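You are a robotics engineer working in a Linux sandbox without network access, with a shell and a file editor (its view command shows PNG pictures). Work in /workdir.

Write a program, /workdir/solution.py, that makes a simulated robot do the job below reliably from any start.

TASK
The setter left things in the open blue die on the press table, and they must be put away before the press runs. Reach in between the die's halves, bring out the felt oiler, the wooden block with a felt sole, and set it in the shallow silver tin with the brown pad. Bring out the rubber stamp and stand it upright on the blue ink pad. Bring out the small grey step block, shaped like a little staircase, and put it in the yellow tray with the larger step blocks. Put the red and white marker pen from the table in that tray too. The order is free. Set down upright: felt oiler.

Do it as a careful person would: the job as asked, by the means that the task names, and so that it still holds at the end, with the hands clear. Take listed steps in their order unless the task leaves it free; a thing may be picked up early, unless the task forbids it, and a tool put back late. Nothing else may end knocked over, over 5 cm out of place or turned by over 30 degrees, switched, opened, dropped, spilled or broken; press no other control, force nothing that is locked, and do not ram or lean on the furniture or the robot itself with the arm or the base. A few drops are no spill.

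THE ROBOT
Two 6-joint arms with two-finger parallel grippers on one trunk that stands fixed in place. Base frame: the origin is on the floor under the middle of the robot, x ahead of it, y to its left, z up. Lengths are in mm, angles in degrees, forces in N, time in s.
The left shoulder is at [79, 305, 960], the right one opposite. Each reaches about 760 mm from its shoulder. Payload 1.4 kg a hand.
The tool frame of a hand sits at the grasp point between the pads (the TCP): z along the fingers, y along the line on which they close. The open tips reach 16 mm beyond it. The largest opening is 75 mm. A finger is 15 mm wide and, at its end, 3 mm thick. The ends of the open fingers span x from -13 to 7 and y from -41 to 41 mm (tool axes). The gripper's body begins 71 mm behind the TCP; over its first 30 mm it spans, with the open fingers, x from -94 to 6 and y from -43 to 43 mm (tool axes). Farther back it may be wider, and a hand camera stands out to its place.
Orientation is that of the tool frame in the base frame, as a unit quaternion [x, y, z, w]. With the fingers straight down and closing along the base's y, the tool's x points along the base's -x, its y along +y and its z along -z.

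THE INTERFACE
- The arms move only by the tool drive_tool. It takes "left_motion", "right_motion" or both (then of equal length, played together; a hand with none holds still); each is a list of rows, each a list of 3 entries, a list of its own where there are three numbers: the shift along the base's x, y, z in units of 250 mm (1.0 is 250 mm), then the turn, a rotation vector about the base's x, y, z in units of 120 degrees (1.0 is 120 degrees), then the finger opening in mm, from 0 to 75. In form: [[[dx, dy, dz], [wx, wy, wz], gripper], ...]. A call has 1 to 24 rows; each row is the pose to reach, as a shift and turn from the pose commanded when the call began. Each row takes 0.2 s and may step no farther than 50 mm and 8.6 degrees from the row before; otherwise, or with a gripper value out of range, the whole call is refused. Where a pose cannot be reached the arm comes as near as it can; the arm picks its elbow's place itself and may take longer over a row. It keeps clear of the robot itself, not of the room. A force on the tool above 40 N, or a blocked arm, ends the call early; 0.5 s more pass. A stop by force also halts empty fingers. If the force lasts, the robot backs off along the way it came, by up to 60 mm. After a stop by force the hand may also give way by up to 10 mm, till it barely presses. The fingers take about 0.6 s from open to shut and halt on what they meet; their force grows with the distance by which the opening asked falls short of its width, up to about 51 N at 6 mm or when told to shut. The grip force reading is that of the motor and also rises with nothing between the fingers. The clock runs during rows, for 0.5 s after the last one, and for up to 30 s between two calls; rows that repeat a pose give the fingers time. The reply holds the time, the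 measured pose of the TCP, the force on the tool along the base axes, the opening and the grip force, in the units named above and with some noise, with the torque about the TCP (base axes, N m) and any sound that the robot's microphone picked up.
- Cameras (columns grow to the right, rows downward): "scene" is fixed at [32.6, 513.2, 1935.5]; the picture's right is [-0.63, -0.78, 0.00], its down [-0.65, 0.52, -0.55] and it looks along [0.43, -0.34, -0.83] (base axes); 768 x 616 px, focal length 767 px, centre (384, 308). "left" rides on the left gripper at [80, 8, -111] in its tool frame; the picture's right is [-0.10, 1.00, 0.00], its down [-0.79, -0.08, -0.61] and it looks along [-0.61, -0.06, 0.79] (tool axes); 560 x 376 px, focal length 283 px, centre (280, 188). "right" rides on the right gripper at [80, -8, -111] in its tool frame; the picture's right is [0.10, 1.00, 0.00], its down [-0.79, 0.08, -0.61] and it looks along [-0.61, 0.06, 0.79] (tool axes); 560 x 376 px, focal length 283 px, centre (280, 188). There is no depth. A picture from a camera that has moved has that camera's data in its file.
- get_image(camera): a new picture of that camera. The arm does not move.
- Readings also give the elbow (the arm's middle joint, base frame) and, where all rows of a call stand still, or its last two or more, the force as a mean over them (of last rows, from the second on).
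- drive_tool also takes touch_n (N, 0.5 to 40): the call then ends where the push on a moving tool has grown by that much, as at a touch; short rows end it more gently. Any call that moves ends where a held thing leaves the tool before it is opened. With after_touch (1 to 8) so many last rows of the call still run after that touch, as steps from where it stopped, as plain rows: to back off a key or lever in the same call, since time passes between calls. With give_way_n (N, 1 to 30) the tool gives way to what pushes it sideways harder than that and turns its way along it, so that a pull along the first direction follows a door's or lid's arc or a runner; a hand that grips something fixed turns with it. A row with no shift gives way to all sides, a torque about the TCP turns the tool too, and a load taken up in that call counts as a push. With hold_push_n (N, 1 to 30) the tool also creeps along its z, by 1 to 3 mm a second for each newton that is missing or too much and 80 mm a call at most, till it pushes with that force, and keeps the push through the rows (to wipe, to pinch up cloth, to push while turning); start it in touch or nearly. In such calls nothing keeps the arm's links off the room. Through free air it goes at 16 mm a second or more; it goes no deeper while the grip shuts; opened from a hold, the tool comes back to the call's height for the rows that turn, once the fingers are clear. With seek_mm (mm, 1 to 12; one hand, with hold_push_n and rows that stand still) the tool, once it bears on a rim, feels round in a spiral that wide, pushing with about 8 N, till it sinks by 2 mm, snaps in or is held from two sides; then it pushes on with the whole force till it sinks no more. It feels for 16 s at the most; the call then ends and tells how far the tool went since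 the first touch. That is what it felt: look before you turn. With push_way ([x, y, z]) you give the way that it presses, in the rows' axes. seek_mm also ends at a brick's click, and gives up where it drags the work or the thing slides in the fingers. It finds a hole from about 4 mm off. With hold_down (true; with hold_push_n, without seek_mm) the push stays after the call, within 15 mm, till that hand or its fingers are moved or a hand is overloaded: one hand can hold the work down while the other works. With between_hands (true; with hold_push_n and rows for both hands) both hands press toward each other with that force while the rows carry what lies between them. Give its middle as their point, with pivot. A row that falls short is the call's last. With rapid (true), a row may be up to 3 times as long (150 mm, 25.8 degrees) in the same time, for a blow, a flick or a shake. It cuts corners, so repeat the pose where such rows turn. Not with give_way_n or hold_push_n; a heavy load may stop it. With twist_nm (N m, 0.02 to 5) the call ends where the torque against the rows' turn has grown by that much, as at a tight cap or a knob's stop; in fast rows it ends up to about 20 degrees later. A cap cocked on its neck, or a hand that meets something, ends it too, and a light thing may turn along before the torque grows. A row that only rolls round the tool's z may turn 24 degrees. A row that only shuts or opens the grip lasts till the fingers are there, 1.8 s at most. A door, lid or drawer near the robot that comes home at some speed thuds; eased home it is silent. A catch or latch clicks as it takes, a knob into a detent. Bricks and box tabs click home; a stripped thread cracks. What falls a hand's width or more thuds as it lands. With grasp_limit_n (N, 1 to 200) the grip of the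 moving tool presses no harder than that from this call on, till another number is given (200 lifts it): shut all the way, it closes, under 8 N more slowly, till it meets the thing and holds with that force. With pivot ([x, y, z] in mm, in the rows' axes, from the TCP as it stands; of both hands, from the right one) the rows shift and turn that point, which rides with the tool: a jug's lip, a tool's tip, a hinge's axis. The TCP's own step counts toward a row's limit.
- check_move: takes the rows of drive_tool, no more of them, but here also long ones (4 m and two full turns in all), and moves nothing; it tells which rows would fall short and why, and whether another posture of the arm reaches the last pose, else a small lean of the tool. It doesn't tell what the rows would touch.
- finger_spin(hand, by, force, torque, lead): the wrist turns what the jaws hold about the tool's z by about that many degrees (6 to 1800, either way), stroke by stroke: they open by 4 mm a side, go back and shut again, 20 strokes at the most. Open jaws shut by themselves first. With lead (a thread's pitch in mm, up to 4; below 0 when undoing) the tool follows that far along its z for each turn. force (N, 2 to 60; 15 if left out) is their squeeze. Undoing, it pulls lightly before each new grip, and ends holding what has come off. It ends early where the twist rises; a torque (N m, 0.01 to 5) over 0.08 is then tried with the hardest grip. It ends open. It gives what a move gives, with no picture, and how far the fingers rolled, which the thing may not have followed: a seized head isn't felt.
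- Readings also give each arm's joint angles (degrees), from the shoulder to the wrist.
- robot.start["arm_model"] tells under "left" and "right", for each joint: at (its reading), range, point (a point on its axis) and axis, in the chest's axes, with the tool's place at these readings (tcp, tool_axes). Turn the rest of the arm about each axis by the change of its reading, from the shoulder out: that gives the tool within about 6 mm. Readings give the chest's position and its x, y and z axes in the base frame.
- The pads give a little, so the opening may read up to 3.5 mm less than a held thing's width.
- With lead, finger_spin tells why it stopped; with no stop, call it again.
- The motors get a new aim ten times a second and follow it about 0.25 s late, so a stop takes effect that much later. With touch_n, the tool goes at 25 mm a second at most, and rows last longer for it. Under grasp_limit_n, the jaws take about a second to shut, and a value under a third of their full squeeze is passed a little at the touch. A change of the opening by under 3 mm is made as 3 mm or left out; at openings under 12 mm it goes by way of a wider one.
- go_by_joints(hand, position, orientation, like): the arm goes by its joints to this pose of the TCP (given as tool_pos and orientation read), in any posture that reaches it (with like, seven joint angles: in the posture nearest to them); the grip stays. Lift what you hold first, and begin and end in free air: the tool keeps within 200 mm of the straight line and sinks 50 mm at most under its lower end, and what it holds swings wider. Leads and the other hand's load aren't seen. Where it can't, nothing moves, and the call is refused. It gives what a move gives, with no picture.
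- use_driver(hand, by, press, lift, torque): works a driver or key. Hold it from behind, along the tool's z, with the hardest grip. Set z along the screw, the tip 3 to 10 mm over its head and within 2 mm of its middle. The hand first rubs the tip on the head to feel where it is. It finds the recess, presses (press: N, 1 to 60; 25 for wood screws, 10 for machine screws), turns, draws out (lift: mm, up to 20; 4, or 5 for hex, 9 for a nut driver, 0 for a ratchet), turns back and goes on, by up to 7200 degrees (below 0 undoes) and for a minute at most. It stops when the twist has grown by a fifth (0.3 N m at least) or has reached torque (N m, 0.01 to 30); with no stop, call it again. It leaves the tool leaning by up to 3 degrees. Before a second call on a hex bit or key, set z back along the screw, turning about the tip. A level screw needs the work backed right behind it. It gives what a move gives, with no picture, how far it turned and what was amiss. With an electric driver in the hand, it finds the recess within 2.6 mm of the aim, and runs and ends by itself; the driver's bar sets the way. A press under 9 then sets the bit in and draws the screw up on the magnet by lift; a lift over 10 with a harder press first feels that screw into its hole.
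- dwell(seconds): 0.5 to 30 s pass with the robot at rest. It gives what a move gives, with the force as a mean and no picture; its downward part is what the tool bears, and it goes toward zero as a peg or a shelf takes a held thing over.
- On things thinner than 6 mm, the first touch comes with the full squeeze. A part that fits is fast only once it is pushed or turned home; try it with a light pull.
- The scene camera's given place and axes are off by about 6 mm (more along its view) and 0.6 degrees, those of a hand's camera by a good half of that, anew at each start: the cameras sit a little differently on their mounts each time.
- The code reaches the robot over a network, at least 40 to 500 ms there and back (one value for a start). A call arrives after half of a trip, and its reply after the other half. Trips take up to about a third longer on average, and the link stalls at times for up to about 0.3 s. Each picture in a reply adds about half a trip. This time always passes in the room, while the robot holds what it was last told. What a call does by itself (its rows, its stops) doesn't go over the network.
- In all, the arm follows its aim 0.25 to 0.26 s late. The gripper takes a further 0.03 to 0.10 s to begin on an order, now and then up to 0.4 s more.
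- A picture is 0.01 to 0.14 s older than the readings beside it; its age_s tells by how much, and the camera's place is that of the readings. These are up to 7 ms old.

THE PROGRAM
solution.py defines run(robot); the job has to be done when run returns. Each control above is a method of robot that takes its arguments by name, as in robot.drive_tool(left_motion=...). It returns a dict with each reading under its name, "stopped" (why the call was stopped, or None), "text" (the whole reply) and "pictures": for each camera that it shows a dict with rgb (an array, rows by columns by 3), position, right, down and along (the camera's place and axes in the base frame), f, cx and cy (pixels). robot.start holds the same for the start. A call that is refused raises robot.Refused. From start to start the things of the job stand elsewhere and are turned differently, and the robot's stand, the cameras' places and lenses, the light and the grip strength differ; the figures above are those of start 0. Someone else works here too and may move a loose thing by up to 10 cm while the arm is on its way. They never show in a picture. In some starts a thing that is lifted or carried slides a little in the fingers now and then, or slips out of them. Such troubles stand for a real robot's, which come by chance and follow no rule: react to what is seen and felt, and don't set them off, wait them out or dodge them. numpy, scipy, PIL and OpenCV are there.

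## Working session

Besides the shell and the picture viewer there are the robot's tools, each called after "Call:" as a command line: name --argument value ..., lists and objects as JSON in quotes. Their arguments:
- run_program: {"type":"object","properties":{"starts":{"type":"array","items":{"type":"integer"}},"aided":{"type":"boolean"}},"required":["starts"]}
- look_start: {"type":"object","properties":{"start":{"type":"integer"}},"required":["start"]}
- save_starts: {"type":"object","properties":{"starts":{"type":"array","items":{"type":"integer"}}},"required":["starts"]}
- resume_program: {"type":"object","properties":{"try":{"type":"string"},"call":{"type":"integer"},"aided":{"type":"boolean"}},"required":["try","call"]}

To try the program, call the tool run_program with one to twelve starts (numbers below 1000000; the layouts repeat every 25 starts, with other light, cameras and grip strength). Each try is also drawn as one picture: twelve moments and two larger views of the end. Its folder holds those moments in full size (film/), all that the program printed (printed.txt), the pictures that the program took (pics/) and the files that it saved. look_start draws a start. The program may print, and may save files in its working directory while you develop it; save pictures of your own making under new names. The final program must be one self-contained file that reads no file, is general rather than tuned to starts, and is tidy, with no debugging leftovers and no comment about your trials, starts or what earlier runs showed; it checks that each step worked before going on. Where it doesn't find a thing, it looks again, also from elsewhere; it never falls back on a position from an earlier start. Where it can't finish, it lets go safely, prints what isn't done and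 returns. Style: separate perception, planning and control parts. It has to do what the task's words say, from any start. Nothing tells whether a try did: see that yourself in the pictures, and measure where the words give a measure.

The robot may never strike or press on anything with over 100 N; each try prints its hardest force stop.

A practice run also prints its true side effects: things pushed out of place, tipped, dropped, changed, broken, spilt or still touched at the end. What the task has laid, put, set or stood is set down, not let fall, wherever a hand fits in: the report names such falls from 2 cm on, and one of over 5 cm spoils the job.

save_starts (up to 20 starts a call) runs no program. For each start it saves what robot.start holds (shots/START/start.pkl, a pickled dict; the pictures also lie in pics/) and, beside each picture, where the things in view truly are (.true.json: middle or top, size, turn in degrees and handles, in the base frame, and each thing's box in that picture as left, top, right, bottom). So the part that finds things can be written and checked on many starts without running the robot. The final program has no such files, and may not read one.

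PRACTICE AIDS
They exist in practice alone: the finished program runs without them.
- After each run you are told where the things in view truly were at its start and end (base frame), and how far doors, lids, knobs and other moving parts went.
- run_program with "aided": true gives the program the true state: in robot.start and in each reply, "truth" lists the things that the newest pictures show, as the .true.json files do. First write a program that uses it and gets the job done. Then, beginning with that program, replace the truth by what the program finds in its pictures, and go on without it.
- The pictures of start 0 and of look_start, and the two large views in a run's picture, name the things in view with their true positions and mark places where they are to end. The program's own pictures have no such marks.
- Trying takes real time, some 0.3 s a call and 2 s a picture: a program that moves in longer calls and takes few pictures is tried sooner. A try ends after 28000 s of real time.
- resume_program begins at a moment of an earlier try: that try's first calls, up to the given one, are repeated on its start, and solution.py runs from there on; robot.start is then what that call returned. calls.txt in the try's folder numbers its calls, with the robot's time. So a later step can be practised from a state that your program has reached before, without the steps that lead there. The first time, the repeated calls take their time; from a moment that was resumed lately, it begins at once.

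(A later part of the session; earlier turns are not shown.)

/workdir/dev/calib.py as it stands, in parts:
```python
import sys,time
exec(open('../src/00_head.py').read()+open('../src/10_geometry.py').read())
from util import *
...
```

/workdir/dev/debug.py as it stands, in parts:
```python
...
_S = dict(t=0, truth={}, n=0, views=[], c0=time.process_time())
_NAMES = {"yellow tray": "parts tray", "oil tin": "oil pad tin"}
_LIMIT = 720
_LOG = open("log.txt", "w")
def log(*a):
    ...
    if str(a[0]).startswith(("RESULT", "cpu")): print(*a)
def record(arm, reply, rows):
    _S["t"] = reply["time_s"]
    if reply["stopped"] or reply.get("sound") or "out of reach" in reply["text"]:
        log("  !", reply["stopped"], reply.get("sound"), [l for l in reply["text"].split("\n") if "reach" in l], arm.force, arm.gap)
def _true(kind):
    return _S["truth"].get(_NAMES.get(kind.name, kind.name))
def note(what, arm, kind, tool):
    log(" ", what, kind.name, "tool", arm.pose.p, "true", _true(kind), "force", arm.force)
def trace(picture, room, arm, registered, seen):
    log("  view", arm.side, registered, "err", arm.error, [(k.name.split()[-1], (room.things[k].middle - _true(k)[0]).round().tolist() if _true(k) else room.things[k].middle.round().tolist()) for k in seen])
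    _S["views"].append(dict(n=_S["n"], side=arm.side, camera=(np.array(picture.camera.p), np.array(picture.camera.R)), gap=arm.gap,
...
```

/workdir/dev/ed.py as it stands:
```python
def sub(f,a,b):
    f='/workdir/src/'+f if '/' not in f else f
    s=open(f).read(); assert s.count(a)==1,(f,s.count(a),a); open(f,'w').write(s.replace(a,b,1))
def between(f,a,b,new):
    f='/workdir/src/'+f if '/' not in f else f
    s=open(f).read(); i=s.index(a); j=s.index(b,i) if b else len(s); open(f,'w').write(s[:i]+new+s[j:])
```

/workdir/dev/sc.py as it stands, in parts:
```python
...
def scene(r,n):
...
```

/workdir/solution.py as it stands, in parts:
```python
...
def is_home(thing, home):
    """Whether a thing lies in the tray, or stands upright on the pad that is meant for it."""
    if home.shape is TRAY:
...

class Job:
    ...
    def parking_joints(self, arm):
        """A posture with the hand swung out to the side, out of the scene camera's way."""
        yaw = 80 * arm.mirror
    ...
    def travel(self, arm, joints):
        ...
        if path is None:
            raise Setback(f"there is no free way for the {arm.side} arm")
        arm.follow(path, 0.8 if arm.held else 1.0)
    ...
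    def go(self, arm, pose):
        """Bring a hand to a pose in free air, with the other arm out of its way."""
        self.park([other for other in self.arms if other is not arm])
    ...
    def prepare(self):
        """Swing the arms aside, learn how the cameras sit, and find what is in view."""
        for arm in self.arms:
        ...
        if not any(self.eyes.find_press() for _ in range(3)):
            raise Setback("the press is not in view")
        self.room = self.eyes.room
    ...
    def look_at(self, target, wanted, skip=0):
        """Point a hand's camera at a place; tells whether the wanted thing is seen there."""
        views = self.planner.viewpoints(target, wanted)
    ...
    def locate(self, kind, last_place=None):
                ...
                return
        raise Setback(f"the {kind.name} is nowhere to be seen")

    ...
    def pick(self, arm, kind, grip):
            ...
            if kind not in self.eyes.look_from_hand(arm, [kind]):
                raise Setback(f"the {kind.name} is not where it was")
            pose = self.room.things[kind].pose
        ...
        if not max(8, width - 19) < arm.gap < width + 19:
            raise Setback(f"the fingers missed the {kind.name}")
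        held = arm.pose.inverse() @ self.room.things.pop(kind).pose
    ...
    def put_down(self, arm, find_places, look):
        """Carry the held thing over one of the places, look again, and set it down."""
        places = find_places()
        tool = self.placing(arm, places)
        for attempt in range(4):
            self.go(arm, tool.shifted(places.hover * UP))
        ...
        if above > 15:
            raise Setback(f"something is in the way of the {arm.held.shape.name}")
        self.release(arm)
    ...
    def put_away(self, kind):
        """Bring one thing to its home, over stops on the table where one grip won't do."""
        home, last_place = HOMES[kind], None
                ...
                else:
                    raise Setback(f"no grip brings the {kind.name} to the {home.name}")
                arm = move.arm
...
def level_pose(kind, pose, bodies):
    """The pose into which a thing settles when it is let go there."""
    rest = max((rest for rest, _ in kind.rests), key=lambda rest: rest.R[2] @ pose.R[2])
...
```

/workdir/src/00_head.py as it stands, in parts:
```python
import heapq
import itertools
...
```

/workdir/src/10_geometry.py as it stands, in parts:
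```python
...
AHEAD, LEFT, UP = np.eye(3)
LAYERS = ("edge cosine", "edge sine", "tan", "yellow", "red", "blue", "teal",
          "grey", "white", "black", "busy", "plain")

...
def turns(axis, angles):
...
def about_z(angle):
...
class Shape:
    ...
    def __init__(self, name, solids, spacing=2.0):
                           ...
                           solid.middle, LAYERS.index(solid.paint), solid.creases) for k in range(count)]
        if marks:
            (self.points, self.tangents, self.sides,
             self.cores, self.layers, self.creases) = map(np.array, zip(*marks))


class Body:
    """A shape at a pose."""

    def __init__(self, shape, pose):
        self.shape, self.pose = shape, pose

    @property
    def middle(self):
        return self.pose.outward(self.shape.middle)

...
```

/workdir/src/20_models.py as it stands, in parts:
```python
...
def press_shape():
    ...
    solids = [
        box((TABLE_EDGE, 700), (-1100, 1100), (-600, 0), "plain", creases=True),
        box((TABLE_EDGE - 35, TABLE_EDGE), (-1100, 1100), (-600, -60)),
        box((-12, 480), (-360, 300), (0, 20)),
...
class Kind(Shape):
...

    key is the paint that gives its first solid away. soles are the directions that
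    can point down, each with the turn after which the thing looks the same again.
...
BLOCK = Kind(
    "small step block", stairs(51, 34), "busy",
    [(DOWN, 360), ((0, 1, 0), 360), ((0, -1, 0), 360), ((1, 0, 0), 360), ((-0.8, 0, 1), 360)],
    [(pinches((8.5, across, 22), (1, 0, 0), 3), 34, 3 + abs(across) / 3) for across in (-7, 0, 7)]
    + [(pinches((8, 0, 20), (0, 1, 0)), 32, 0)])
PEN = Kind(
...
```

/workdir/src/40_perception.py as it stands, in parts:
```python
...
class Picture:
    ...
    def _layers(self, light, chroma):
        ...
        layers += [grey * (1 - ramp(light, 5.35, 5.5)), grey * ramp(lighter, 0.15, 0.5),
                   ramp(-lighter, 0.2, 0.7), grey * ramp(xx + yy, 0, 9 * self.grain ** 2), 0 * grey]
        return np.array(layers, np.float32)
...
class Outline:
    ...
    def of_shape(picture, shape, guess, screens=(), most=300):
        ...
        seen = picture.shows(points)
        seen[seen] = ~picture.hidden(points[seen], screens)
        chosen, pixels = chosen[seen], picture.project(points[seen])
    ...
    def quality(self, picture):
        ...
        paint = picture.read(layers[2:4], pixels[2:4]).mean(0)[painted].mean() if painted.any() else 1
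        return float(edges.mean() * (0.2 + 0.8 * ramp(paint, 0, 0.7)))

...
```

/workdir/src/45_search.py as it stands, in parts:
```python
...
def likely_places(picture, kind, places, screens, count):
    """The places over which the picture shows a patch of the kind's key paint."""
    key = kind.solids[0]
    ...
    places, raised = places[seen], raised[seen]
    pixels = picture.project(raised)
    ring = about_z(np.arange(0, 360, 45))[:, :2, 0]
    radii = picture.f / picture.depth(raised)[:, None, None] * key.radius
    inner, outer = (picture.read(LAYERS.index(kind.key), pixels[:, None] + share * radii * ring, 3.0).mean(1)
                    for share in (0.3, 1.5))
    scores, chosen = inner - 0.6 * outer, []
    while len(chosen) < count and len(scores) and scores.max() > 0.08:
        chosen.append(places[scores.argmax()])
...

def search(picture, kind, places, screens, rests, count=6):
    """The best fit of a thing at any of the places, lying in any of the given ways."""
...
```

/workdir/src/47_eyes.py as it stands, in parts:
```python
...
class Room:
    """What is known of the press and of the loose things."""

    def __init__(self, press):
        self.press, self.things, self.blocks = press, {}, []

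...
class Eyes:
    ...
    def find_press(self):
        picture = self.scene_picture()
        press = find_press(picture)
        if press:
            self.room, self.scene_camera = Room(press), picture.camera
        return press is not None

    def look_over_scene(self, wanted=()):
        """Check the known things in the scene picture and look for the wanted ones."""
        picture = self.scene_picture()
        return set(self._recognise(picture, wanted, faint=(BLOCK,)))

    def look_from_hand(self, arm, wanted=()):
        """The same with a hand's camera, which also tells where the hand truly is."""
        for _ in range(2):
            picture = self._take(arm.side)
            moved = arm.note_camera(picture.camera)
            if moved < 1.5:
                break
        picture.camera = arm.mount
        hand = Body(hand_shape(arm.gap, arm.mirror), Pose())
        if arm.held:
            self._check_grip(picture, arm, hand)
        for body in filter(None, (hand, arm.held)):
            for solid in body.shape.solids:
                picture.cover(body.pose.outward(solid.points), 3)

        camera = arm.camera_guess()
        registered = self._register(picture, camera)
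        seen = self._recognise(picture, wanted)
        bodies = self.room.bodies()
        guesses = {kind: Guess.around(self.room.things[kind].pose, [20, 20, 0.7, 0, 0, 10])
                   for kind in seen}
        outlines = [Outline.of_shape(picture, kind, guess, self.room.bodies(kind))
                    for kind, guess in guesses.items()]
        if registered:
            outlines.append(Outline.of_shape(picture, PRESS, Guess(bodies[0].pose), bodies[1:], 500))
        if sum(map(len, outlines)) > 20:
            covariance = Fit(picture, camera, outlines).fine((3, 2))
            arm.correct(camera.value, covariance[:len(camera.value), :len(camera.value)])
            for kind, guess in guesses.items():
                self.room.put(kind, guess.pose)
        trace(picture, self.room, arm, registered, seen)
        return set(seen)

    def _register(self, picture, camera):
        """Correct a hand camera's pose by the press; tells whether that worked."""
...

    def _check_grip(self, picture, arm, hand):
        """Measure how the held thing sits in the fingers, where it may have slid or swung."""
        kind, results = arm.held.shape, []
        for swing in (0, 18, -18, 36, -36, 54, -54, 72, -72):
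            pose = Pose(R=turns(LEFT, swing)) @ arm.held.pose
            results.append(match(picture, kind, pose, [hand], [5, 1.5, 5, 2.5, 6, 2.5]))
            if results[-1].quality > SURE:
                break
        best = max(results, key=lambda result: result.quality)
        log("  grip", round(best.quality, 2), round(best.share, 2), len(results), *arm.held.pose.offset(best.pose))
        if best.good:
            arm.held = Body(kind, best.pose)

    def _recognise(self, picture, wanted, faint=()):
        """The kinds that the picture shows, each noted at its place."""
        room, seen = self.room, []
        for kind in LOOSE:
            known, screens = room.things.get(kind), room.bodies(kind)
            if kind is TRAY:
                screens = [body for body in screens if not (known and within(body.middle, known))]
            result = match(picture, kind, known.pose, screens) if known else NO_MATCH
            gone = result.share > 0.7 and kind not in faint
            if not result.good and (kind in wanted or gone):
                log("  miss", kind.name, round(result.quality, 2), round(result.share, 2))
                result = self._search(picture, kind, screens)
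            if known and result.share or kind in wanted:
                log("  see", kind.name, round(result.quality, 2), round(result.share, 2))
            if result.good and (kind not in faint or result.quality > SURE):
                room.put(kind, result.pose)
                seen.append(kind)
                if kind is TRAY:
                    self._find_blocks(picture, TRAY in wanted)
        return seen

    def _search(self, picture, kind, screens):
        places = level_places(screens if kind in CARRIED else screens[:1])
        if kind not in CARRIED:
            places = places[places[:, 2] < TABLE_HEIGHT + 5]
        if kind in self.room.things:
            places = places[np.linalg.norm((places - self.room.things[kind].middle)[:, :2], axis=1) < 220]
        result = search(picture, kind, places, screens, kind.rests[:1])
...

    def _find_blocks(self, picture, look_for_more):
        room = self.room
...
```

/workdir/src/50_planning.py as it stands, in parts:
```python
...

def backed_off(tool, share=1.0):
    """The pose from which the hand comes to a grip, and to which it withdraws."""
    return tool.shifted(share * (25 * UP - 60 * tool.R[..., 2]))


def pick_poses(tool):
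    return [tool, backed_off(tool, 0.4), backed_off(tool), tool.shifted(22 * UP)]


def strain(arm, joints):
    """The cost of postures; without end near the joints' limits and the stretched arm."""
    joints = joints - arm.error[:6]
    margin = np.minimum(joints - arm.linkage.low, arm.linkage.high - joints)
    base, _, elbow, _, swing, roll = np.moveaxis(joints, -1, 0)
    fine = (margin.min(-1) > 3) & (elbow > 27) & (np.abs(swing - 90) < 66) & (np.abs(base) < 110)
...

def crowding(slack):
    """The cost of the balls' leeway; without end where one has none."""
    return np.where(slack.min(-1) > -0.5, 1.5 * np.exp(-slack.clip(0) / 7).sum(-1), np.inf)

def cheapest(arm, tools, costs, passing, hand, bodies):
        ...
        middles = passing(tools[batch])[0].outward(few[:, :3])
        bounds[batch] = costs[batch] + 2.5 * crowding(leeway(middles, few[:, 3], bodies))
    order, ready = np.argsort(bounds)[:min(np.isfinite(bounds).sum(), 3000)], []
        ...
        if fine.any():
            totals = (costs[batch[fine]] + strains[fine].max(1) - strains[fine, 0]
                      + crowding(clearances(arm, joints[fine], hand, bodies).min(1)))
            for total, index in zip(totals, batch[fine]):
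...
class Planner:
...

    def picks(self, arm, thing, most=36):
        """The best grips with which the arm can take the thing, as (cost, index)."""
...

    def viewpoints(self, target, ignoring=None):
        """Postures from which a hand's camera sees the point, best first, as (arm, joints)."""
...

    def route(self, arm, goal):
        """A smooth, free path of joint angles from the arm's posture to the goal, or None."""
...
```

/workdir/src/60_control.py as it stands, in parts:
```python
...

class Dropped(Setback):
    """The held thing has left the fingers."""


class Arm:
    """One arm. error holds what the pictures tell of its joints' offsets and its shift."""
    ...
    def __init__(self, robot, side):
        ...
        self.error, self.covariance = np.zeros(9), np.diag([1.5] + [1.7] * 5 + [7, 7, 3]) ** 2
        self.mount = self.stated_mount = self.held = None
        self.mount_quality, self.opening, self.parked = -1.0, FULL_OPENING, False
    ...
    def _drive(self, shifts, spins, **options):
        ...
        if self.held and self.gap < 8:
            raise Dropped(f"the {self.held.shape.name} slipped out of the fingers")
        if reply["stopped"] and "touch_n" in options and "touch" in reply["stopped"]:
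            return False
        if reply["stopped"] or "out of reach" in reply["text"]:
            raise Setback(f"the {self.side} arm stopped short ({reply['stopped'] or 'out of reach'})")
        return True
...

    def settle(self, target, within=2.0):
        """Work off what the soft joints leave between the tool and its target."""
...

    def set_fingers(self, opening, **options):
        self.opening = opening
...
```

View /workdir/dev/a.png

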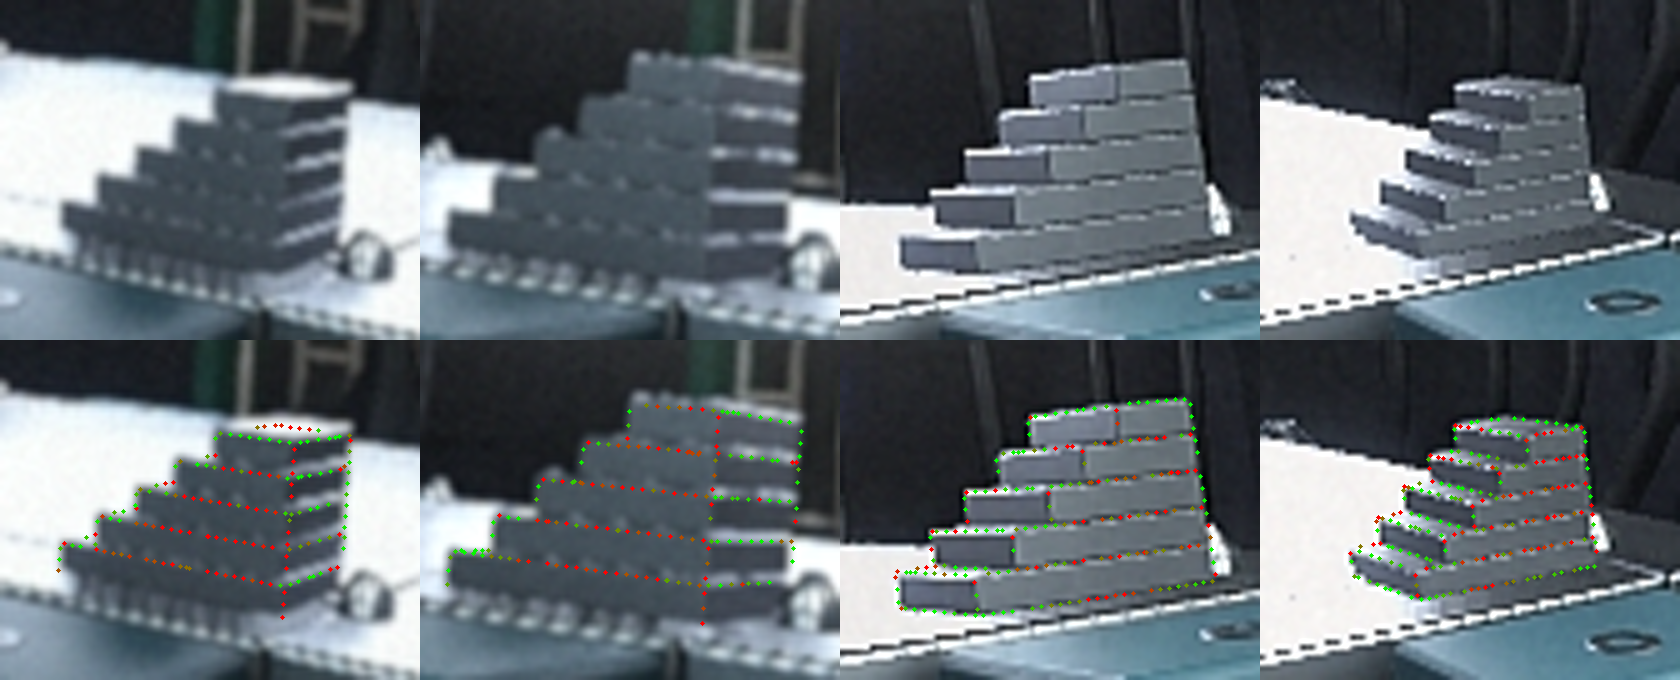

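```bash
cd /workdir/dev; python - <<'E'
from ed import *
sub('10_geometry.py','''        if marks:
            (self.points, self.tangents, self.sides,
             self.cores, self.layers, self.creases) = map(np.array, zip(*marks))
''','''        if marks:
            columns = [np.array(column) for column in zip(*marks)]
            kept = ~(columns[5] & self._seams(columns[0], columns[2]))
            self.points, self.tangents, self.sides, self.cores, self.layers, self.creases = (
                column[kept] for column in columns)

    def _seams(self, points, sides):
        """Which points of edges lie where two solids meet flush."""
        def inside(first, second):
            probes = points + first * sides[:, 0] + second * sides[:, 1]
            return np.any([solid.distance(probes) < 0 for solid in self.solids], axis=0)

        return (inside(0.4, -0.4) | inside(-0.4, 0.4)) & ~inside(0.4, 0.4)
''')
sub('40_perception.py','picture.hidden(points[seen], screens)','picture.hidden(points[seen] + 3 * UP, screens)')
sub('40_perception.py','float(edges.mean() * (0.2','float(np.average(edges, weights=1 + self.rim) * (0.2')
sub('40_perception.py','''        return float(np.average(edges, weights=1 + self.rim) * (0.2 + 0.8 * ramp(paint, 0, 0.7)))''','''        return float(np.average(edges, weights=1.0 + self.rim) * (0.2 + 0.8 * ramp(paint, 0, 0.7)))''')
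E
cat > t.py <<'E'
from sc import *
for n in (42,44,49,52):
    v,p,B=scene(11,n); S=[b for b in B if b.shape is not BLOCK]; pl=level_places(S); t0=time.time()
    m=match(p,BLOCK,Pose([694,24,1110],about_z(-90)),S); print(n,'  true',m.quality,m.share,m.pose.p,heading(m.pose.R[:,0]))
    m=search(p,BLOCK,pl,S,BLOCK.rests[:1],10); print('  found',m.quality,m.share,m.pose.p,heading(m.pose.R[:,0]),time.time()-t0)
    far=pl[np.linalg.norm(pl-(694,24,1110),axis=1)>150]
    m=search(p,BLOCK,far,S,BLOCK.rests[:1],10); print('  false',m.quality,m.share,m.pose.p,heading(m.pose.R[:,0]),time.time()-t0)
    m=search(p,BLOCK,pl,S,BLOCK.rests[1:],4); print('  false',m.quality,m.share,m.pose.p,m.pose.R[2],time.time()-t0)
E
export OMP_NUM_THREADS=1 OPENBLAS_NUM_THREADS=1; timeout 300 python t.py
```

```text
42   true 0.6944565812838378 0.9781420765027322 [ 701.3   27.9 1110. ] -87.61571685263095
  found 0.5038799465117761 1.0 [ 777.4 1002.4  900. ] 31.062356518676904 1.7677249908447266
  false 0.49313319939108957 1.0 [ 778.8 1021.3  900. ] 95.23062330711248 3.105747699737549
  false 0.6256853047676797 1.0 [ 733.2   32.3 1126. ] [ 0. -1.  0.] 6.111248254776001
44   true 0.6125023602142088 0.9644970414201184 [ 694.5   24.6 1110. ] -90.80198167635237
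  found 0.5049740246156924 0.9906542056074766 [ 695.     1.4 1110. ] 25.30584032392977 2.2692689895629883
  false 0.5184981177949396 1.0 [ 630.6  249.1 1108.3] -28.377569190325126 4.37126898765564
  false 0.664355242966315 1.0 [ 652.9  -94.1 1126. ] [0. 1. 0.] 6.721325874328613
49   true 0.8242748791159121 1.0 [ 694.8   23.1 1110. ] -89.50518545782563
  found 0.8190252197359098 1.0 [ 695.7   22.6 1110. ] -91.93673589083373 1.7803232669830322
  false 0.5579250729494546 0.4484536082474227 [ 740.   138.8 1110. ] 88.50311351152777 3.679957151412964
  false 0.6059313038699718 1.0 [ 636.6  -12.9 1129.5] [ 0.6  0.  -0.8] 6.849414825439453
52   true 0.7688763119480353 1.0 [ 696.6   21.9 1110. ] -89.75522257768068
  found 0.7817173209319289 1.0 [ 698.    21.1 1110. ] -89.10049386223257 1.4816837310791016
  false 0.5963790576600717 1.0 [ 767.2 -392.3  900. ] 124.55834905046525 3.039592742919922
  false 0.6553762122423039 0.6705202312138728 [ 702.4 -194.1  941.2] [ 0.6  0.  -0.8] 5.385869026184082
```

```bash
cd /workdir/dev; python - <<'E'
from ed import *
f='20_models.py'
sub(f,'''        box((TABLE_EDGE, 700), (-1100, 1100), (-600, 0), "plain", creases=True),
''','''        box((TABLE_EDGE, 700), (-1100, 1100), (-600, 0)),
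        box((TABLE_EDGE, TABLE_EDGE + 0.5), (-800, 800), (-0.5, 0), "plain"),
''')
sub(f,'''stairs(51, 34), "busy",''','''stairs(51, 34), None,''')
sub(f,'''    + [(pinches((8, 0, 20), (0, 1, 0)), 32, 0)])''','''    + [(pinches((8, 0, 18), (0, 1, 0)), 32, 0)], squeeze=200.0)''')
sub(f,'''    key is the paint that gives its first solid away.''','''    key is the paint, if any, that gives its first solid away.''')
f='10_geometry.py'
sub(f,'"black", "busy", "plain")','"black", "plain")')
f='40_perception.py'
sub(f,''', grey * ramp(xx + yy, 0, 9 * self.grain ** 2), 0 * grey]''',''', 0 * grey]''')
f='45_search.py'
sub(f,'''    """The places over which the picture shows a patch of the kind's key paint."""''','''    """The places that show a patch of the kind's key paint; without one, the first in view."""''')
sub(f,'''    pixels = picture.project(raised)
    ring = about_z(np.arange(0, 360, 45))[:, :2, 0]
    radii = picture.f / picture.depth(raised)[:, None, None] * key.radius
    inner, outer = (picture.read(LAYERS.index(kind.key), pixels[:, None] + share * radii * ring, 3.0).mean(1)
                    for share in (0.3, 1.5))
    scores, chosen = inner - 0.6 * outer, []
''','''    scores, chosen = np.linspace(1, 0.5, len(places)), []
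    if kind.key:
        pixels, ring = picture.project(raised)[:, None], about_z(np.arange(0, 360, 45))[:, :2, 0]
        radii = picture.f / picture.depth(raised)[:, None, None] * key.radius
        inner, outer = (picture.read(LAYERS.index(kind.key), pixels + share * radii * ring, 3.0).mean(1)
                        for share in (0.3, 1.5))
        scores = inner - 0.6 * outer
''')
sub(f,'def search(picture, kind, places, screens, rests, count=6):','def search(picture, kind, places, screens, rests, count):')

f='47_eyes.py'
between(f,'    def look_over_scene(','    def _register(','''    def look_over_scene(self, wanted=()):
        """Check the known things in the scene picture and look for the wanted ones."""
        return set(self._recognise(self.scene_picture(), wanted, faint=(BLOCK,)))

    def look_from_hand(self, arm, wanted=(), near=None):
        """The same with a hand's camera, which also tells where the hand truly is."""
        for _ in range(2):
            picture = self._take(arm.side)
            if arm.note_camera(picture.camera) < 1.5:
                break
        picture.camera = arm.mount
        hand = Body(hand_shape(arm.gap, arm.mirror), Pose())
        if arm.held:
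            self._check_grip(picture, arm, hand)
        for body in filter(None, (hand, arm.held)):
            for solid in body.shape.solids:
                picture.cover(body.pose.outward(solid.points), 3)

        room, camera = self.room, arm.camera_guess()
        registered = self._register(picture, camera)
        seen, guesses = self._recognise(picture, wanted, near=near), {}
        for kind, result in seen.items():
            guesses[kind] = Guess.around(result.pose, [20, 20, 0.4, 0, 0, 10])
            guesses[kind].value[2] = result.rise
        outlines = [Outline.of_shape(picture, kind, guess, room.bodies(kind)) for kind, guess in guesses.items()]
        if registered:
            outlines.append(Outline.of_shape(picture, PRESS, Guess(room.press.pose), room.bodies()[1:], 500))
        if sum(map(len, outlines)) > 20:
            covariance = Fit(picture, camera, outlines).fine((3, 3, 2))
            arm.correct(camera.value, covariance[:len(camera.value), :len(camera.value)])
            for kind, guess in guesses.items():
                room.put(kind, guess.pose.shifted(-guess.value[2] * UP))
        if TRAY in seen:
            self._find_blocks(picture, TRAY in wanted)
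        trace(picture, self.room, arm, registered, seen)
        return set(seen)

''')
between(f,'    def _check_grip(','    def _find_blocks(','''    def _check_grip(self, picture, arm, hand):
        """Measure how the held thing sits in the fingers, where it may have slid or swung."""
        kind, results = arm.held.shape, []
        for swing in (0, 18, -18, 36, -36, 54, -54, 72, -72):
            guess = Guess.around(Pose(R=turns(LEFT, swing)) @ arm.held.pose, [5, 1.5, 5, 2.5, 6, 2.5])
            quality, share = fitted(picture, kind, guess, [hand])
            results.append(Match(quality - abs(swing) / 600, guess.pose, share))
            if results[-1].quality > SURE:
                break
        best = max(results, key=lambda result: result.quality)
        log("  grip", round(best.quality, 2), round(best.share, 2), len(results), *arm.held.pose.offset(best.pose))
        if best.good:
            arm.held = Body(kind, best.pose)

    def _recognise(self, picture, wanted, faint=(), near=None):
        """The matches of the kinds that the picture shows, each noted at its place."""
        room, seen = self.room, {}
        for kind in LOOSE:
            known, screens = room.things.get(kind), room.bodies(kind)
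            if kind is TRAY:
                screens = [body for body in screens if not (known and within(body.middle, known))]
            result = match(picture, kind, known.pose, screens) if known else NO_MATCH
            gone = result.share > 0.7 and result.quality < 0.4 and kind.key
            if not result.good and (kind in wanted or gone):
                log("  miss", kind.name, round(result.quality, 2), round(result.share, 2))
                result = self._search(picture, kind, screens, known.middle if known else near)
            if known and result.share or kind in wanted:
                log("  see", kind.name, round(result.quality, 2), round(result.share, 2))
            if result.good and (kind not in faint or result.quality > SURE):
                room.put(kind, result.pose)
                seen[kind] = result
        return seen

    def _search(self, picture, kind, screens, near):
        """Look for a thing all over the picture, or only near a point; upright first."""
        places = level_places(screens if kind in CARRIED else screens[:1])
        if kind not in CARRIED:
            places = places[places[:, 2] < TABLE_HEIGHT + 5]
        if near is not None:
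            distances = np.linalg.norm(places - near, axis=1)
            places = places[np.argsort(distances)[:(distances < 240).sum()]]
        count = 6 if kind.key else 45
        result = search(picture, kind, places, screens, kind.rests[:1], count)
        if result.quality < SURE and kind in self.room.handled and len(kind.rests) > 1:
            tipped = search(picture, kind, places, screens, kind.rests[1:], count * 2 // 3)
            result = max(result, tipped._replace(quality=tipped.quality - 0.05), key=lambda result: result.worth)
        return result

''')
sub(f,'''        return set(self._recognise(self.scene_picture(), wanted, faint=(BLOCK,)))''','''        picture = self.scene_picture()
        seen = self._recognise(picture, wanted, faint=(BLOCK,))
        if TRAY in seen:
            self._find_blocks(picture, TRAY in wanted)
        return set(seen)''')
sub(f,'''        self.press, self.things, self.blocks = press, {}, []''','''        self.press, self.things, self.blocks, self.handled = press, {}, [], set()''')
sub(f,'''    """What is known of the press and of the loose things."""''','''    """What is known of the press and the loose things; handled ones may have tipped over."""''')

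f='50_planning.py'
between(f,'def backed_off(','def strain(','''def backed_off(tool, share=1.0):
    """The pose from which the hand comes to a grip, and to which it withdraws.

    A level hand also nods there, which lifts the camera that hangs under it.
    """
    nod = turns(LEFT, 12 * share * ramp(-tool.R[..., 2, 0], 0.75, 0.95))
    return Pose(tool.p + share * (28 * UP - 60 * tool.R[..., 2]), tool.R @ nod)


def pick_poses(tool):
    return [tool, backed_off(tool, 0.4), backed_off(tool), tool.shifted(20 * UP)]


''')
sub(f,'''    return np.where(slack.min(-1) > -0.5, 1.5 * np.exp(-slack.clip(0) / 7).sum(-1), np.inf)''',
'''    weights = 1.2 + 3 * ramp(radii, 12, 21)
    return np.where(slack.min(-1) > -0.5, np.exp(-slack.clip(0) / 7) @ weights, np.inf)''')
sub(f,'def crowding(slack):','def crowding(slack, radii):')
sub(f,'crowding(leeway(middles, few[:, 3], bodies))','crowding(leeway(middles, few[:, 3], bodies), few[:, 3])')
sub(f,'''            totals = (costs[batch[fine]] + strains[fine].max(1) - strains[fine, 0]
                      + crowding(clearances(arm, joints[fine], hand, bodies).min(1)))''','''            middles, radii = arm.balls_at(joints[fine], hand)
            totals = (costs[batch[fine]] + strains[fine].max(1) - strains[fine, 0]
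                      + crowding(leeway(middles, radii, bodies).min(1), radii))''')
between(f,'    def viewpoints(','    def route(','''    def viewpoints(self, target, ignoring):
        """Poses from which a hand's camera sees the point, best first, as (arm, pose)."""
        options, bodies = [], self.room.bodies()
        spots = target + np.vstack([np.eye(3), -np.eye(3)]) * (25, 25, 12)
        for arm in [arm for arm in self.arms if arm.held] or self.arms:
            pitch, yaw, distance = grid(range(0, 80, 5), range(-45, 46, 15), range(210, 380, 32)).T
            R = pointing(pitch, yaw + heading(target - arm.linkage.points[0]))
            sight = R @ arm.mount.R @ unit(np.array([0, -0.33, 1]))
            eyes = target - distance[:, None] * sight
            tools = Pose(eyes - R @ arm.mount.p, R)
            costs = (2 / np.maximum(-sight[:, 2], 0.05) + np.abs(distance - 240) / 30
                     + 3 * arm.parked + np.abs(yaw) / 30)
            for cost, k in itertools.islice(cheapest(
                    arm, tools, costs, lambda tool: [tool, tool.shifted(-15 * UP)], arm.balls(), bodies), 25):
                hidden = np.min([body.entry(eyes[k], spots) for body in self.room.bodies(ignoring)], 0) < 0.97
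                options.append((cost + 25 * hidden.mean(), arm, tools[k]))
        return [option[1:] for option in sorted(options, key=lambda option: option[0])]

''')

f='60_control.py'
sub(f,'''class Dropped(Setback):
    """The held thing has left the fingers."""


''','')
sub(f,'''            raise Dropped(f"the {self.held.shape.name} slipped out of the fingers")''','''            lost, self.held, self.lost_at = self.held.shape, None, self.pose.p
            raise Setback(f"the {lost.name} slipped out of the fingers")''')
sub(f,'self.mount = self.stated_mount = self.held = None','self.mount = self.stated_mount = self.held = self.lost_at = None')
sub(f,'''        if reply["stopped"] or "out of reach" in reply["text"]:
            raise Setback(f"the {self.side} arm stopped short ({reply['stopped'] or 'out of reach'})")''','''        if reply["stopped"]:
            raise Setback(f"the {self.side} arm was stopped ({reply['stopped']})")''')
between(f,'    def settle(','    def set_fingers(','''    def settle(self, target, within=2.5):
        """Go to the target and work off what the soft joints leave between it and the tool."""
        for _ in range(5):
            distance, angle = self.pose.apart(target)
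            if distance < within and angle < within:
                break
            self.slide(target)
        log("  settled", *self.pose.offset(target))
        if self.pose.apart(target)[0] > within + 10:
            raise Setback(f"the {self.side} arm does not get to its aim")

    def lift(self, height):
        """Raise the tool; a load lets the joints sag, so this may take several goes."""
        start = self.pose
        for _ in range(6):
            self.slide(start.shifted((height + 8) * UP), pace=0.4)
            if self.pose.p[2] > start.p[2] + height:
                return
        raise Setback(f"the {self.side} hand does not come up")

    def lower(self, target, beyond):
        """Lower the tool until it bears on something; gives how far above the target that is."""
        for _ in range(8):
            height = self.pose.p[2]
            self.slide(target.shifted((min(height - target.p[2], 0) - 7) * UP), touch_n=14.0)
            above = self.pose.p[2] - target.p[2]
            log("  lower", round(above, 1), self.force)
            if height - self.pose.p[2] < 2 or above < -beyond:
                break
        return above

''')
E
cat > ../src/70_task.py <<'E'


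# ----------------------------------------------------------------------------
# The job
# ----------------------------------------------------------------------------

HOMES = {PEN: TRAY, BLOCK: TRAY, OILER: TIN, STAMP: INK_PAD}
PARKING_HEIGHT = TABLE_HEIGHT + 115
MOST_SETBACKS = 8


def is_home(thing, home):
    """Whether a thing lies in the tray, or stands upright on the pad that is meant for it."""
    if home.shape is TRAY:
        return bool(within(thing.middle, home))
    pose, pad = home.pose.inverse() @ thing.pose, home.shape.solids[0]
    sole = pose.outward(thing.shape.solids[0].points)
    return bool(pose.R[2, 2] > 0.98 and abs(pose.p[2] - pad.high[2]) < 8
                and (np.abs(sole[:, :2]) < pad.high[:2] + 3).all())


def level_pose(kind, pose, bodies):
    """The pose into which a thing settles when it is let go there."""
    rest = max((rest for rest, _ in kind.rests), key=lambda rest: rest.R[2] @ pose.R[2])
    middle, R = pose.outward(kind.middle), pose.R @ rest.R.T
    places = level_places(bodies)
    places = places[np.linalg.norm((places - middle)[:, :2], axis=1) < 30]
    bottom = pose.outward(kind.corners)[:, 2].min()
    level = places[np.abs(places[:, 2] - bottom).argmin(), 2] if len(places) else bottom
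    return Pose([*middle[:2], level], about_z(heading(R[:, 0]))) @ rest


class Job:
    def __init__(self, robot):
        self.arms = [Arm(robot, side) for side in ("left", "right")]
        self.eyes = Eyes(robot, self.arms)
        self.room = self.planner = None
        self.last_places = {}

    # -- moving about

    def parking_joints(self, arm):
        """A posture with the hand swung out to the side, out of the scene camera's way."""
        yaw = 80 * arm.mirror
        place = (arm.linkage.points[0] + 250 * about_z(yaw)[:, 0]) * (1, 1, 0) + PARKING_HEIGHT * UP
        return arm.joints_for(Pose(place, pointing(5, yaw)))

    def travel(self, arm, joints):
        path = self.planner.route(arm, joints)
        if path is None:
            raise Setback(f"there is no free way for the {arm.side} arm")
        arm.follow(path, 0.7 if arm.held else 1.0)

    def park(self, arms):
        for arm in arms:
            if not arm.parked:
                self.travel(arm, self.parking_joints(arm))
                arm.parked = True

    def go(self, arm, pose):
        """Bring a hand to a pose in free air, with the other arm out of its way."""
        self.park([other for other in self.arms if other is not arm])
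        self.travel(arm, arm.joints_for(pose))
        arm.settle(pose, 12)

    # -- looking

    def prepare(self):
        """Swing the arms aside, learn how the cameras sit, and find what is in view."""
        for arm in self.arms:
            if arm.gap < FULL_OPENING - 2:
                arm.set_fingers(FULL_OPENING)
            if arm.pose.p[2] < PARKING_HEIGHT - 10:
                arm.slide(arm.pose.shifted((PARKING_HEIGHT - arm.pose.p[2]) * UP), pace=1.0)
            self.eyes.learn_mount(arm)
            arm.follow(np.linspace(arm.joints, self.parking_joints(arm), 20))
            arm.parked = True
            if arm.mount_quality < 0.7:
                self.eyes.learn_mount(arm)
        if not any(self.eyes.find_press() for _ in range(3)):
            raise Setback("the press is not in view")
        self.room = self.eyes.room
        self.planner = Planner(self.room, self.arms)
        self.eyes.look_over_scene([kind for kind in LOOSE if kind is not BLOCK])

    def look_at(self, target, wanted, skip=0):
        """Point a hand's camera at a place; tells whether the wanted thing is seen there."""
        views = self.planner.viewpoints(target, wanted)
        if not views:
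            return False
        arm, pose = views[min(skip, len(views) - 1)]
        self.go(arm, pose)
        return wanted in self.eyes.look_from_hand(arm, [wanted], target)

    def forget(self, kind):
        if kind in self.room.things:
            self.last_places[kind] = self.room.things.pop(kind).middle

    def locate(self, kind):
        """Find a thing: where it was last, else by the scene camera, else on a tour."""
        def confirmed():
            found = self.look_at(self.room.things[kind].middle, kind, 4)
            if not found:
                self.room.things.pop(kind)
            return found

        press, last = self.room.press.pose, self.last_places.get(kind)
        die = press.outward(grid([95], (-100, 0, 100), [DIE_HEIGHT + 20]))
        table = press.outward(grid((-90, -220), range(-480, 481, 160), [15]))
        first = [last] if last is not None else die if kind in (BLOCK, OILER, STAMP) else []
        if any(self.look_at(place, kind) and confirmed() for place in first):
            return
        self.park([arm for arm in self.arms if not arm.held])
        if kind in self.eyes.look_over_scene([kind]) and confirmed():
            return
        self.room.handled.add(kind)
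        tour = np.vstack([die, table] if kind in CARRIED else [table])
        tour = tour[np.argsort(np.linalg.norm(tour - (die[1] if last is None else last), axis=1))]
        if not any(self.look_at(place, kind) and confirmed() for place in tour):
            raise Hopeless(f"the {kind.name} is nowhere to be seen")

    # -- handling

    def aim(self, arm, kind, grip):
        """Bring the open hand before a thing, looking at it on the way; gives the pose to grip in."""
        planned = self.room.things[kind].pose
        tool = planned @ kind.grips[grip]
        arm.opening = kind.opening(kind.widths[grip])
        shares = [share for share in (2.0, 1.5) if self.planner.is_free(arm, backed_off(tool, share))][:1]
        for share in shares + [1.0]:
            self.go(arm, backed_off(tool, share))
            if kind not in self.eyes.look_from_hand(arm, [kind]):
                self.forget(kind)
                raise Setback(f"the {kind.name} is not where it was")
            pose = self.room.things[kind].pose
            distance, angle = planned.apart(pose)
            if distance > 20 or angle > 12:
                raise Setback(f"the {kind.name} lies otherwise than was planned for")
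            tool = pose @ kind.grips[grip]
        return tool

    def pick(self, arm, kind, grip):
        """Take a thing with the given grip and draw it out into free air."""
        tool, width = self.aim(arm, kind, grip), kind.widths[grip]
        arm.settle(backed_off(tool, 0.55))
        self.room.handled.add(kind)
        if kind is PEN:
            arm.settle(backed_off(tool, 0.14), 3)
            arm.lower(tool, 8)
        else:
            arm.settle(tool)
        note("grip", arm, kind, tool)
        arm.set_fingers(0, grasp_limit_n=kind.squeeze)
        log("  gap", arm.gap, width)
        if not max(8, width - 19) < arm.gap < width + 19:
            raise Setback(f"the fingers missed the {kind.name}")
        tool = arm.pose
        held = tool.inverse() @ self.room.things.pop(kind).pose
        arm.held = Body(kind, held.shifted(-(held @ kind.grips[grip]).p[1] * LEFT))
        arm.lift(12)
        arm.settle(backed_off(tool), 10)

    def placing(self, arm, places):
        """The best tool pose at which the held thing rests at one of the places, or None."""
        nods = np.array([0, -4, 4, -8, 8])
        grips = arm.held.pose.inverse() @ Pose(R=turns(LEFT, nods))
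        option = next(self.planner.placings(arm, arm.held.shape, grips, (nods / 2) ** 2, places, arm.gap), None)
        if option:
            log("  placing", round(option.cost, 1), option.place.p, nods[option.grip], arm.joints_for(option.place @ grips[option.grip]))
        return option and option.place @ grips[option.grip]

    def put_down(self, arm, find_places, look):
        """Carry the held thing over one of the places, look again, and set it down.

        Tells whether there was a place for it.
        """
        places = find_places()
        tool = self.placing(arm, places)
        for _ in range(4):
            if tool is None:
                return False
            self.go(arm, tool.shifted(places.hover * UP))
            look()
            places, before = find_places(), tool
            distance, angle = (tool @ arm.held.pose).apart(places.poses)
            tool = self.placing(arm, places._replace(costs=places.costs + np.minimum((distance + angle) / 6, 14)))
            if tool is not None and np.less(before.apart(tool), (30, 20)).all():
                break
        else:
            raise Setback(f"the place for the {arm.held.shape.name} keeps changing")
        arm.settle(tool.shifted(places.hover * UP), 4)
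        arm.settle(tool.shifted((places.hover - 42) * UP))
        if arm.lower(tool, 14) > places.free * 2 + 12:
            raise Setback(f"something is in the way of the {arm.held.shape.name}")
        self.release(arm)
        return True

    def release(self, arm):
        kind, tool = arm.held.shape, arm.pose
        note("release", arm, kind, arm.pose)
        self.room.put(kind, level_pose(kind, tool @ arm.held.pose, self.room.bodies()))
        arm.held = None
        arm.set_fingers(min(FULL_OPENING, arm.gap + RELEASE_PLAY + 3))
        arm.slide(backed_off(tool), pace=0.45)
        arm.set_fingers(FULL_OPENING)

    def carry_home(self, arm):
        """Set the held thing down in its home and look at it; tells whether the grip allowed that."""
        kind = arm.held.shape
        home = HOMES[kind]

        def look():
            if home not in self.eyes.look_from_hand(arm, [home]):
                self.forget(home)
                self.locate(home)

        if not self.put_down(arm, lambda: self.planner.goals(kind, home), look):
            return False
        if home is TRAY:
            self.eyes.look_from_hand(arm)
        elif kind not in self.eyes.look_from_hand(arm, [kind]):
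            self.forget(kind)
        return True

    def carry_aside(self, arm, wish):
        """Set the held thing down on the free table, as like the wished pose as may be."""
        kind = arm.held.shape

        def places():
            found = self.planner.waysides(kind, wish.p)
            distance, angle = wish.apart(found.poses)
            return found._replace(costs=found.costs + distance / 15 + angle / 8)

        def look():
            self.eyes.look_from_hand(arm)
            self.eyes.look_over_scene()

        if not self.put_down(arm, places, look):
            raise Setback(f"there is no room to set the {kind.name} down")

    def withdraw(self, arm):
        """Draw a hand that is among the things back into free air."""
        if not arm.held and arm.opening < 10:
            arm.set_fingers(min(FULL_OPENING, arm.gap + 30))
        if not self.planner.is_free(arm, arm.pose, 12):
            for pose in (backed_off(arm.pose), arm.pose.shifted(50 * UP), backed_off(arm.pose, 0.5)):
                if np.isfinite(strain(arm, arm.joints_for(pose))):
                    arm.slide(pose)
                    break
        if not arm.held and arm.opening < FULL_OPENING:
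            arm.set_fingers(FULL_OPENING)

    # -- the steps of the job

    def is_done(self, kind):
        things = self.room.things
        return kind in things and HOMES[kind] in things and is_home(things[kind], things[HOMES[kind]])

    def advance(self, kind):
        """Take the next step that brings a thing nearer to its home."""
        home = HOMES[kind]
        if home not in self.room.things:
            return self.locate(home)
        for arm in self.arms:
            if arm.held:
                return self.carry_home(arm) or self.carry_aside(arm, Pose(self.room.things[home].pose.p))
        if kind not in self.room.things:
            return self.locate(kind)
        thing, goals = self.room.things[kind], self.planner.goals(kind, home)
        for stops in range(3):
            move = self.planner.first_move(thing, goals, stops)
            if move:
                break
        else:
            self.forget(kind)
            raise Setback(f"no grip brings the {kind.name} to the {home.name}")
        log("PLAN", kind.name, stops, move.arm.side, round(move.cost, 1), move.place.p,
            move.arm.joints_for(thing.pose @ kind.grips[move.grip]), move.arm.joints_for(move.place @ kind.grips[move.grip]))
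        self.pick(move.arm, kind, move.grip)
        if stops:
            self.carry_aside(move.arm, move.place)

    def put_away(self, kind):
        """Bring one thing to its home, over stops on the table where one grip won't do."""
        setbacks = 0
        for _ in range(MOST_SETBACKS + 10):
            if self.is_done(kind) or setbacks > MOST_SETBACKS:
                break
            try:
                self.advance(kind)
            except Setback as setback:
                print(f"Setback: {setback}.")
                log("SETBACK", setback)
                setbacks += MOST_SETBACKS / 2 if isinstance(setback, Hopeless) else 1
                self.recover(kind)
        self.empty_hands()
        log("RESULT", kind.name, self.is_done(kind))

    def recover(self, kind):
        for arm in self.arms:
            if not arm.parked:
                with contextlib.suppress(Setback):
                    self.withdraw(arm)
            if arm.lost_at is not None:
                self.last_places[kind], arm.lost_at = self.planner.below(arm.lost_at), None

    def empty_hands(self):
        """Set down whatever is still held, wherever that can be done."""
        for arm in self.arms:
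            for _ in range(2):
                if arm.held:
                    with contextlib.suppress(Setback):
                        self.carry_aside(arm, Pose(self.planner.below(arm.pose.p)))
            if arm.held:
                with contextlib.suppress(Setback):
                    arm.lower(arm.pose.shifted((TABLE_HEIGHT - arm.pose.p[2]) * UP), 0)
                with contextlib.suppress(Setback):
                    if arm.held:
                        self.release(arm)

    def review(self):
        """Park the hands and check the places of all things in the scene picture."""
        for arm in self.arms:
            for _ in range(3):
                try:
                    self.park([arm])
                except Setback:
                    with contextlib.suppress(Setback):
                        self.withdraw(arm)
        self.eyes.look_over_scene()
        return [kind for kind in CARRIED if not self.is_done(kind)]


def run(robot):
    job = Job(robot)
    try:
        job.prepare()
    except Setback as setback:
        print(f"Nothing is done: {setback}.")
        return
    left = CARRIED
    for _ in range(2):
        for kind in left:
            job.put_away(kind)
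        left = job.review()
        if not left:
            print("All four things are put away.")
            break
    for kind in left:
        print(f"Not done: the {kind.name} is not in its place, the {HOMES[kind].name}.")
E
python - <<'E'
from ed import *
sub('00_head.py','import heapq','import contextlib\nimport heapq')
sub('60_control.py','''class Arm:''','''class Hopeless(Setback):
    """A step failed in every way that there is to take it."""


class Arm:''')
sub('50_planning.py','''    def picks(self''','''    def is_free(self, arm, pose, margin=5.0):
        """Whether the arm can take the pose with some room to spare."""
        joints = arm.joints_for(pose)
        return bool(np.isfinite(strain(arm, joints))
                    and clearances(arm, joints, arm.balls(), self.room.bodies()).min() > margin)

    def below(self, point):
        """Where a thing that falls from the point comes to lie."""
        places = level_places([self.room.press])
        places = places[places[:, 2] < max(point[2], TABLE_HEIGHT + 5)]
        return places[np.linalg.norm((places - point)[:, :2], axis=1).argmin()] + 15 * UP

    def picks(self''')
between('/workdir/dev/debug.py','def record(','def _true(','''def record(arm, reply, rows):
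    _S["t"] = reply["time_s"]
    extra = ""
    if arm.held and _true(arm.held.shape):
        c = _true(arm.held.shape); extra = f"held {arm.pose.inward(c[0]) - arm.held.middle} z {c[0][2]} {c[1:]}"
    log("    d", arm.side[0], rows, arm.pose.p, round(np.degrees(np.arccos(-arm.pose.R[2, 2]))), "F", arm.force, "gap", arm.gap, extra)
    if reply["stopped"] or reply.get("sound") or "out of reach" in reply["text"]:
        log("  !", reply["stopped"], reply.get("sound"), [l for l in reply["text"].split("\\n") if "reach" in l])
''')
sub('/workdir/dev/debug.py','_LIMIT = 720','_LIMIT = 1000')
E
cat > t.py <<'E'
from sc import *
for n in (42,44,49,52):
    v,p,B=scene(11,n); S=[b for b in B if b.shape is not BLOCK]; t0=time.time()
    e=Eyes(None,[]); e.room=Room(B[0])
    for near in ((695,30,1130),(695,230,1130)):
        m=e._search(p,BLOCK,S,np.array(near)); print(n,'  found',m.quality,m.share,m.pose.p,heading(m.pose.R[:,0]),time.time()-t0)
E
export OMP_NUM_THREADS=1 OPENBLAS_NUM_THREADS=1; (timeout 300 python t.py > o1.txt 2>&1 & timeout 300 python tp.py "[2,4]" > o2.txt 2>&1; wait); cat o1.txt o2.txt
```

```text
42   found 0.7266653139963776 0.9776536312849162 [ 699.4   26.9 1110. ] -89.88848635991383 7.0280601978302
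42   found 0.5306976533892669 0.9864406779661017 [ 588.   393.7 1059. ] 59.26333654108488 15.65722131729126
44   found 0.47521241768362343 0.9737827715355806 [ 669.7  183.2 1110. ] 48.64398520931614 7.928980350494385
44   found 0.5518186885967046 1.0 [ 641.7  270.7 1108.3] -27.55325548577079 15.20397424697876
49   found 0.8286846039380077 1.0 [ 695.2   22.7 1110. ] -88.52421844603352 7.383819103240967
49   found 0.8227926598002862 1.0 [ 693.5   23.7 1110. ] -88.41907658853252 13.743437767028809
52   found 0.790667148532255 1.0 [ 695.4   22.6 1110. ] -90.6225410386686 7.943614482879639
52   found 0.7957781954630627 1.0 [ 697.1   21.6 1108.3] -91.07767553915798 16.765589237213135
start 2 [600. 130. 900.] 4
   pen 0 left 29 lean 33 33 to [ 396. -100.  905.] [ 74.  37.  90. -29.] [ 74.  38.  82. -40.] 6s
   block 0 right 51 lean 93 33 to [ 461. -100.  918.] [ 42.  -8. 124.  -2.] [ 89.  37. 105.  24.] 2s
   oiler 1 left 35 lean 85 85 to [347. 550. 900.] [73. -6. 99.  1.] [150. -61.  27. -10.] 4s
   oiler 0 left 6 lean 20 20 to [381. 268. 910.] [ 93.  55. 105.  49.] [110.  47.  95.  13.] 0s
   rubber stamp NONE 10 [0, 0] 1s
start 4 [ 650. -220.  900.] 4
   pen 0 right 27 lean 25 18 to [ 440. -468.  906.] [ 76.  51.  74. -93.] [ 92.  54. 102.  75.] 5s
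   block 0 right 42 lean 84 34 to [ 510. -450.  916.] [54.  1. 86. -0.] [84. 35. 84. -9.] 2s
   oiler 1 right 48 lean 90 90 to [397. 200. 900.] [ 42.  -2. 109.  -0.] [ 94. -53. 144.  -0.] 1s
   oiler 0 left 8 lean 35 35 to [443. -21. 910.] [108.  48.  58. -63.] [ 72.  47. 113.  37.] 0s
   rubber stamp NONE 10 [0, 0] 1s
```

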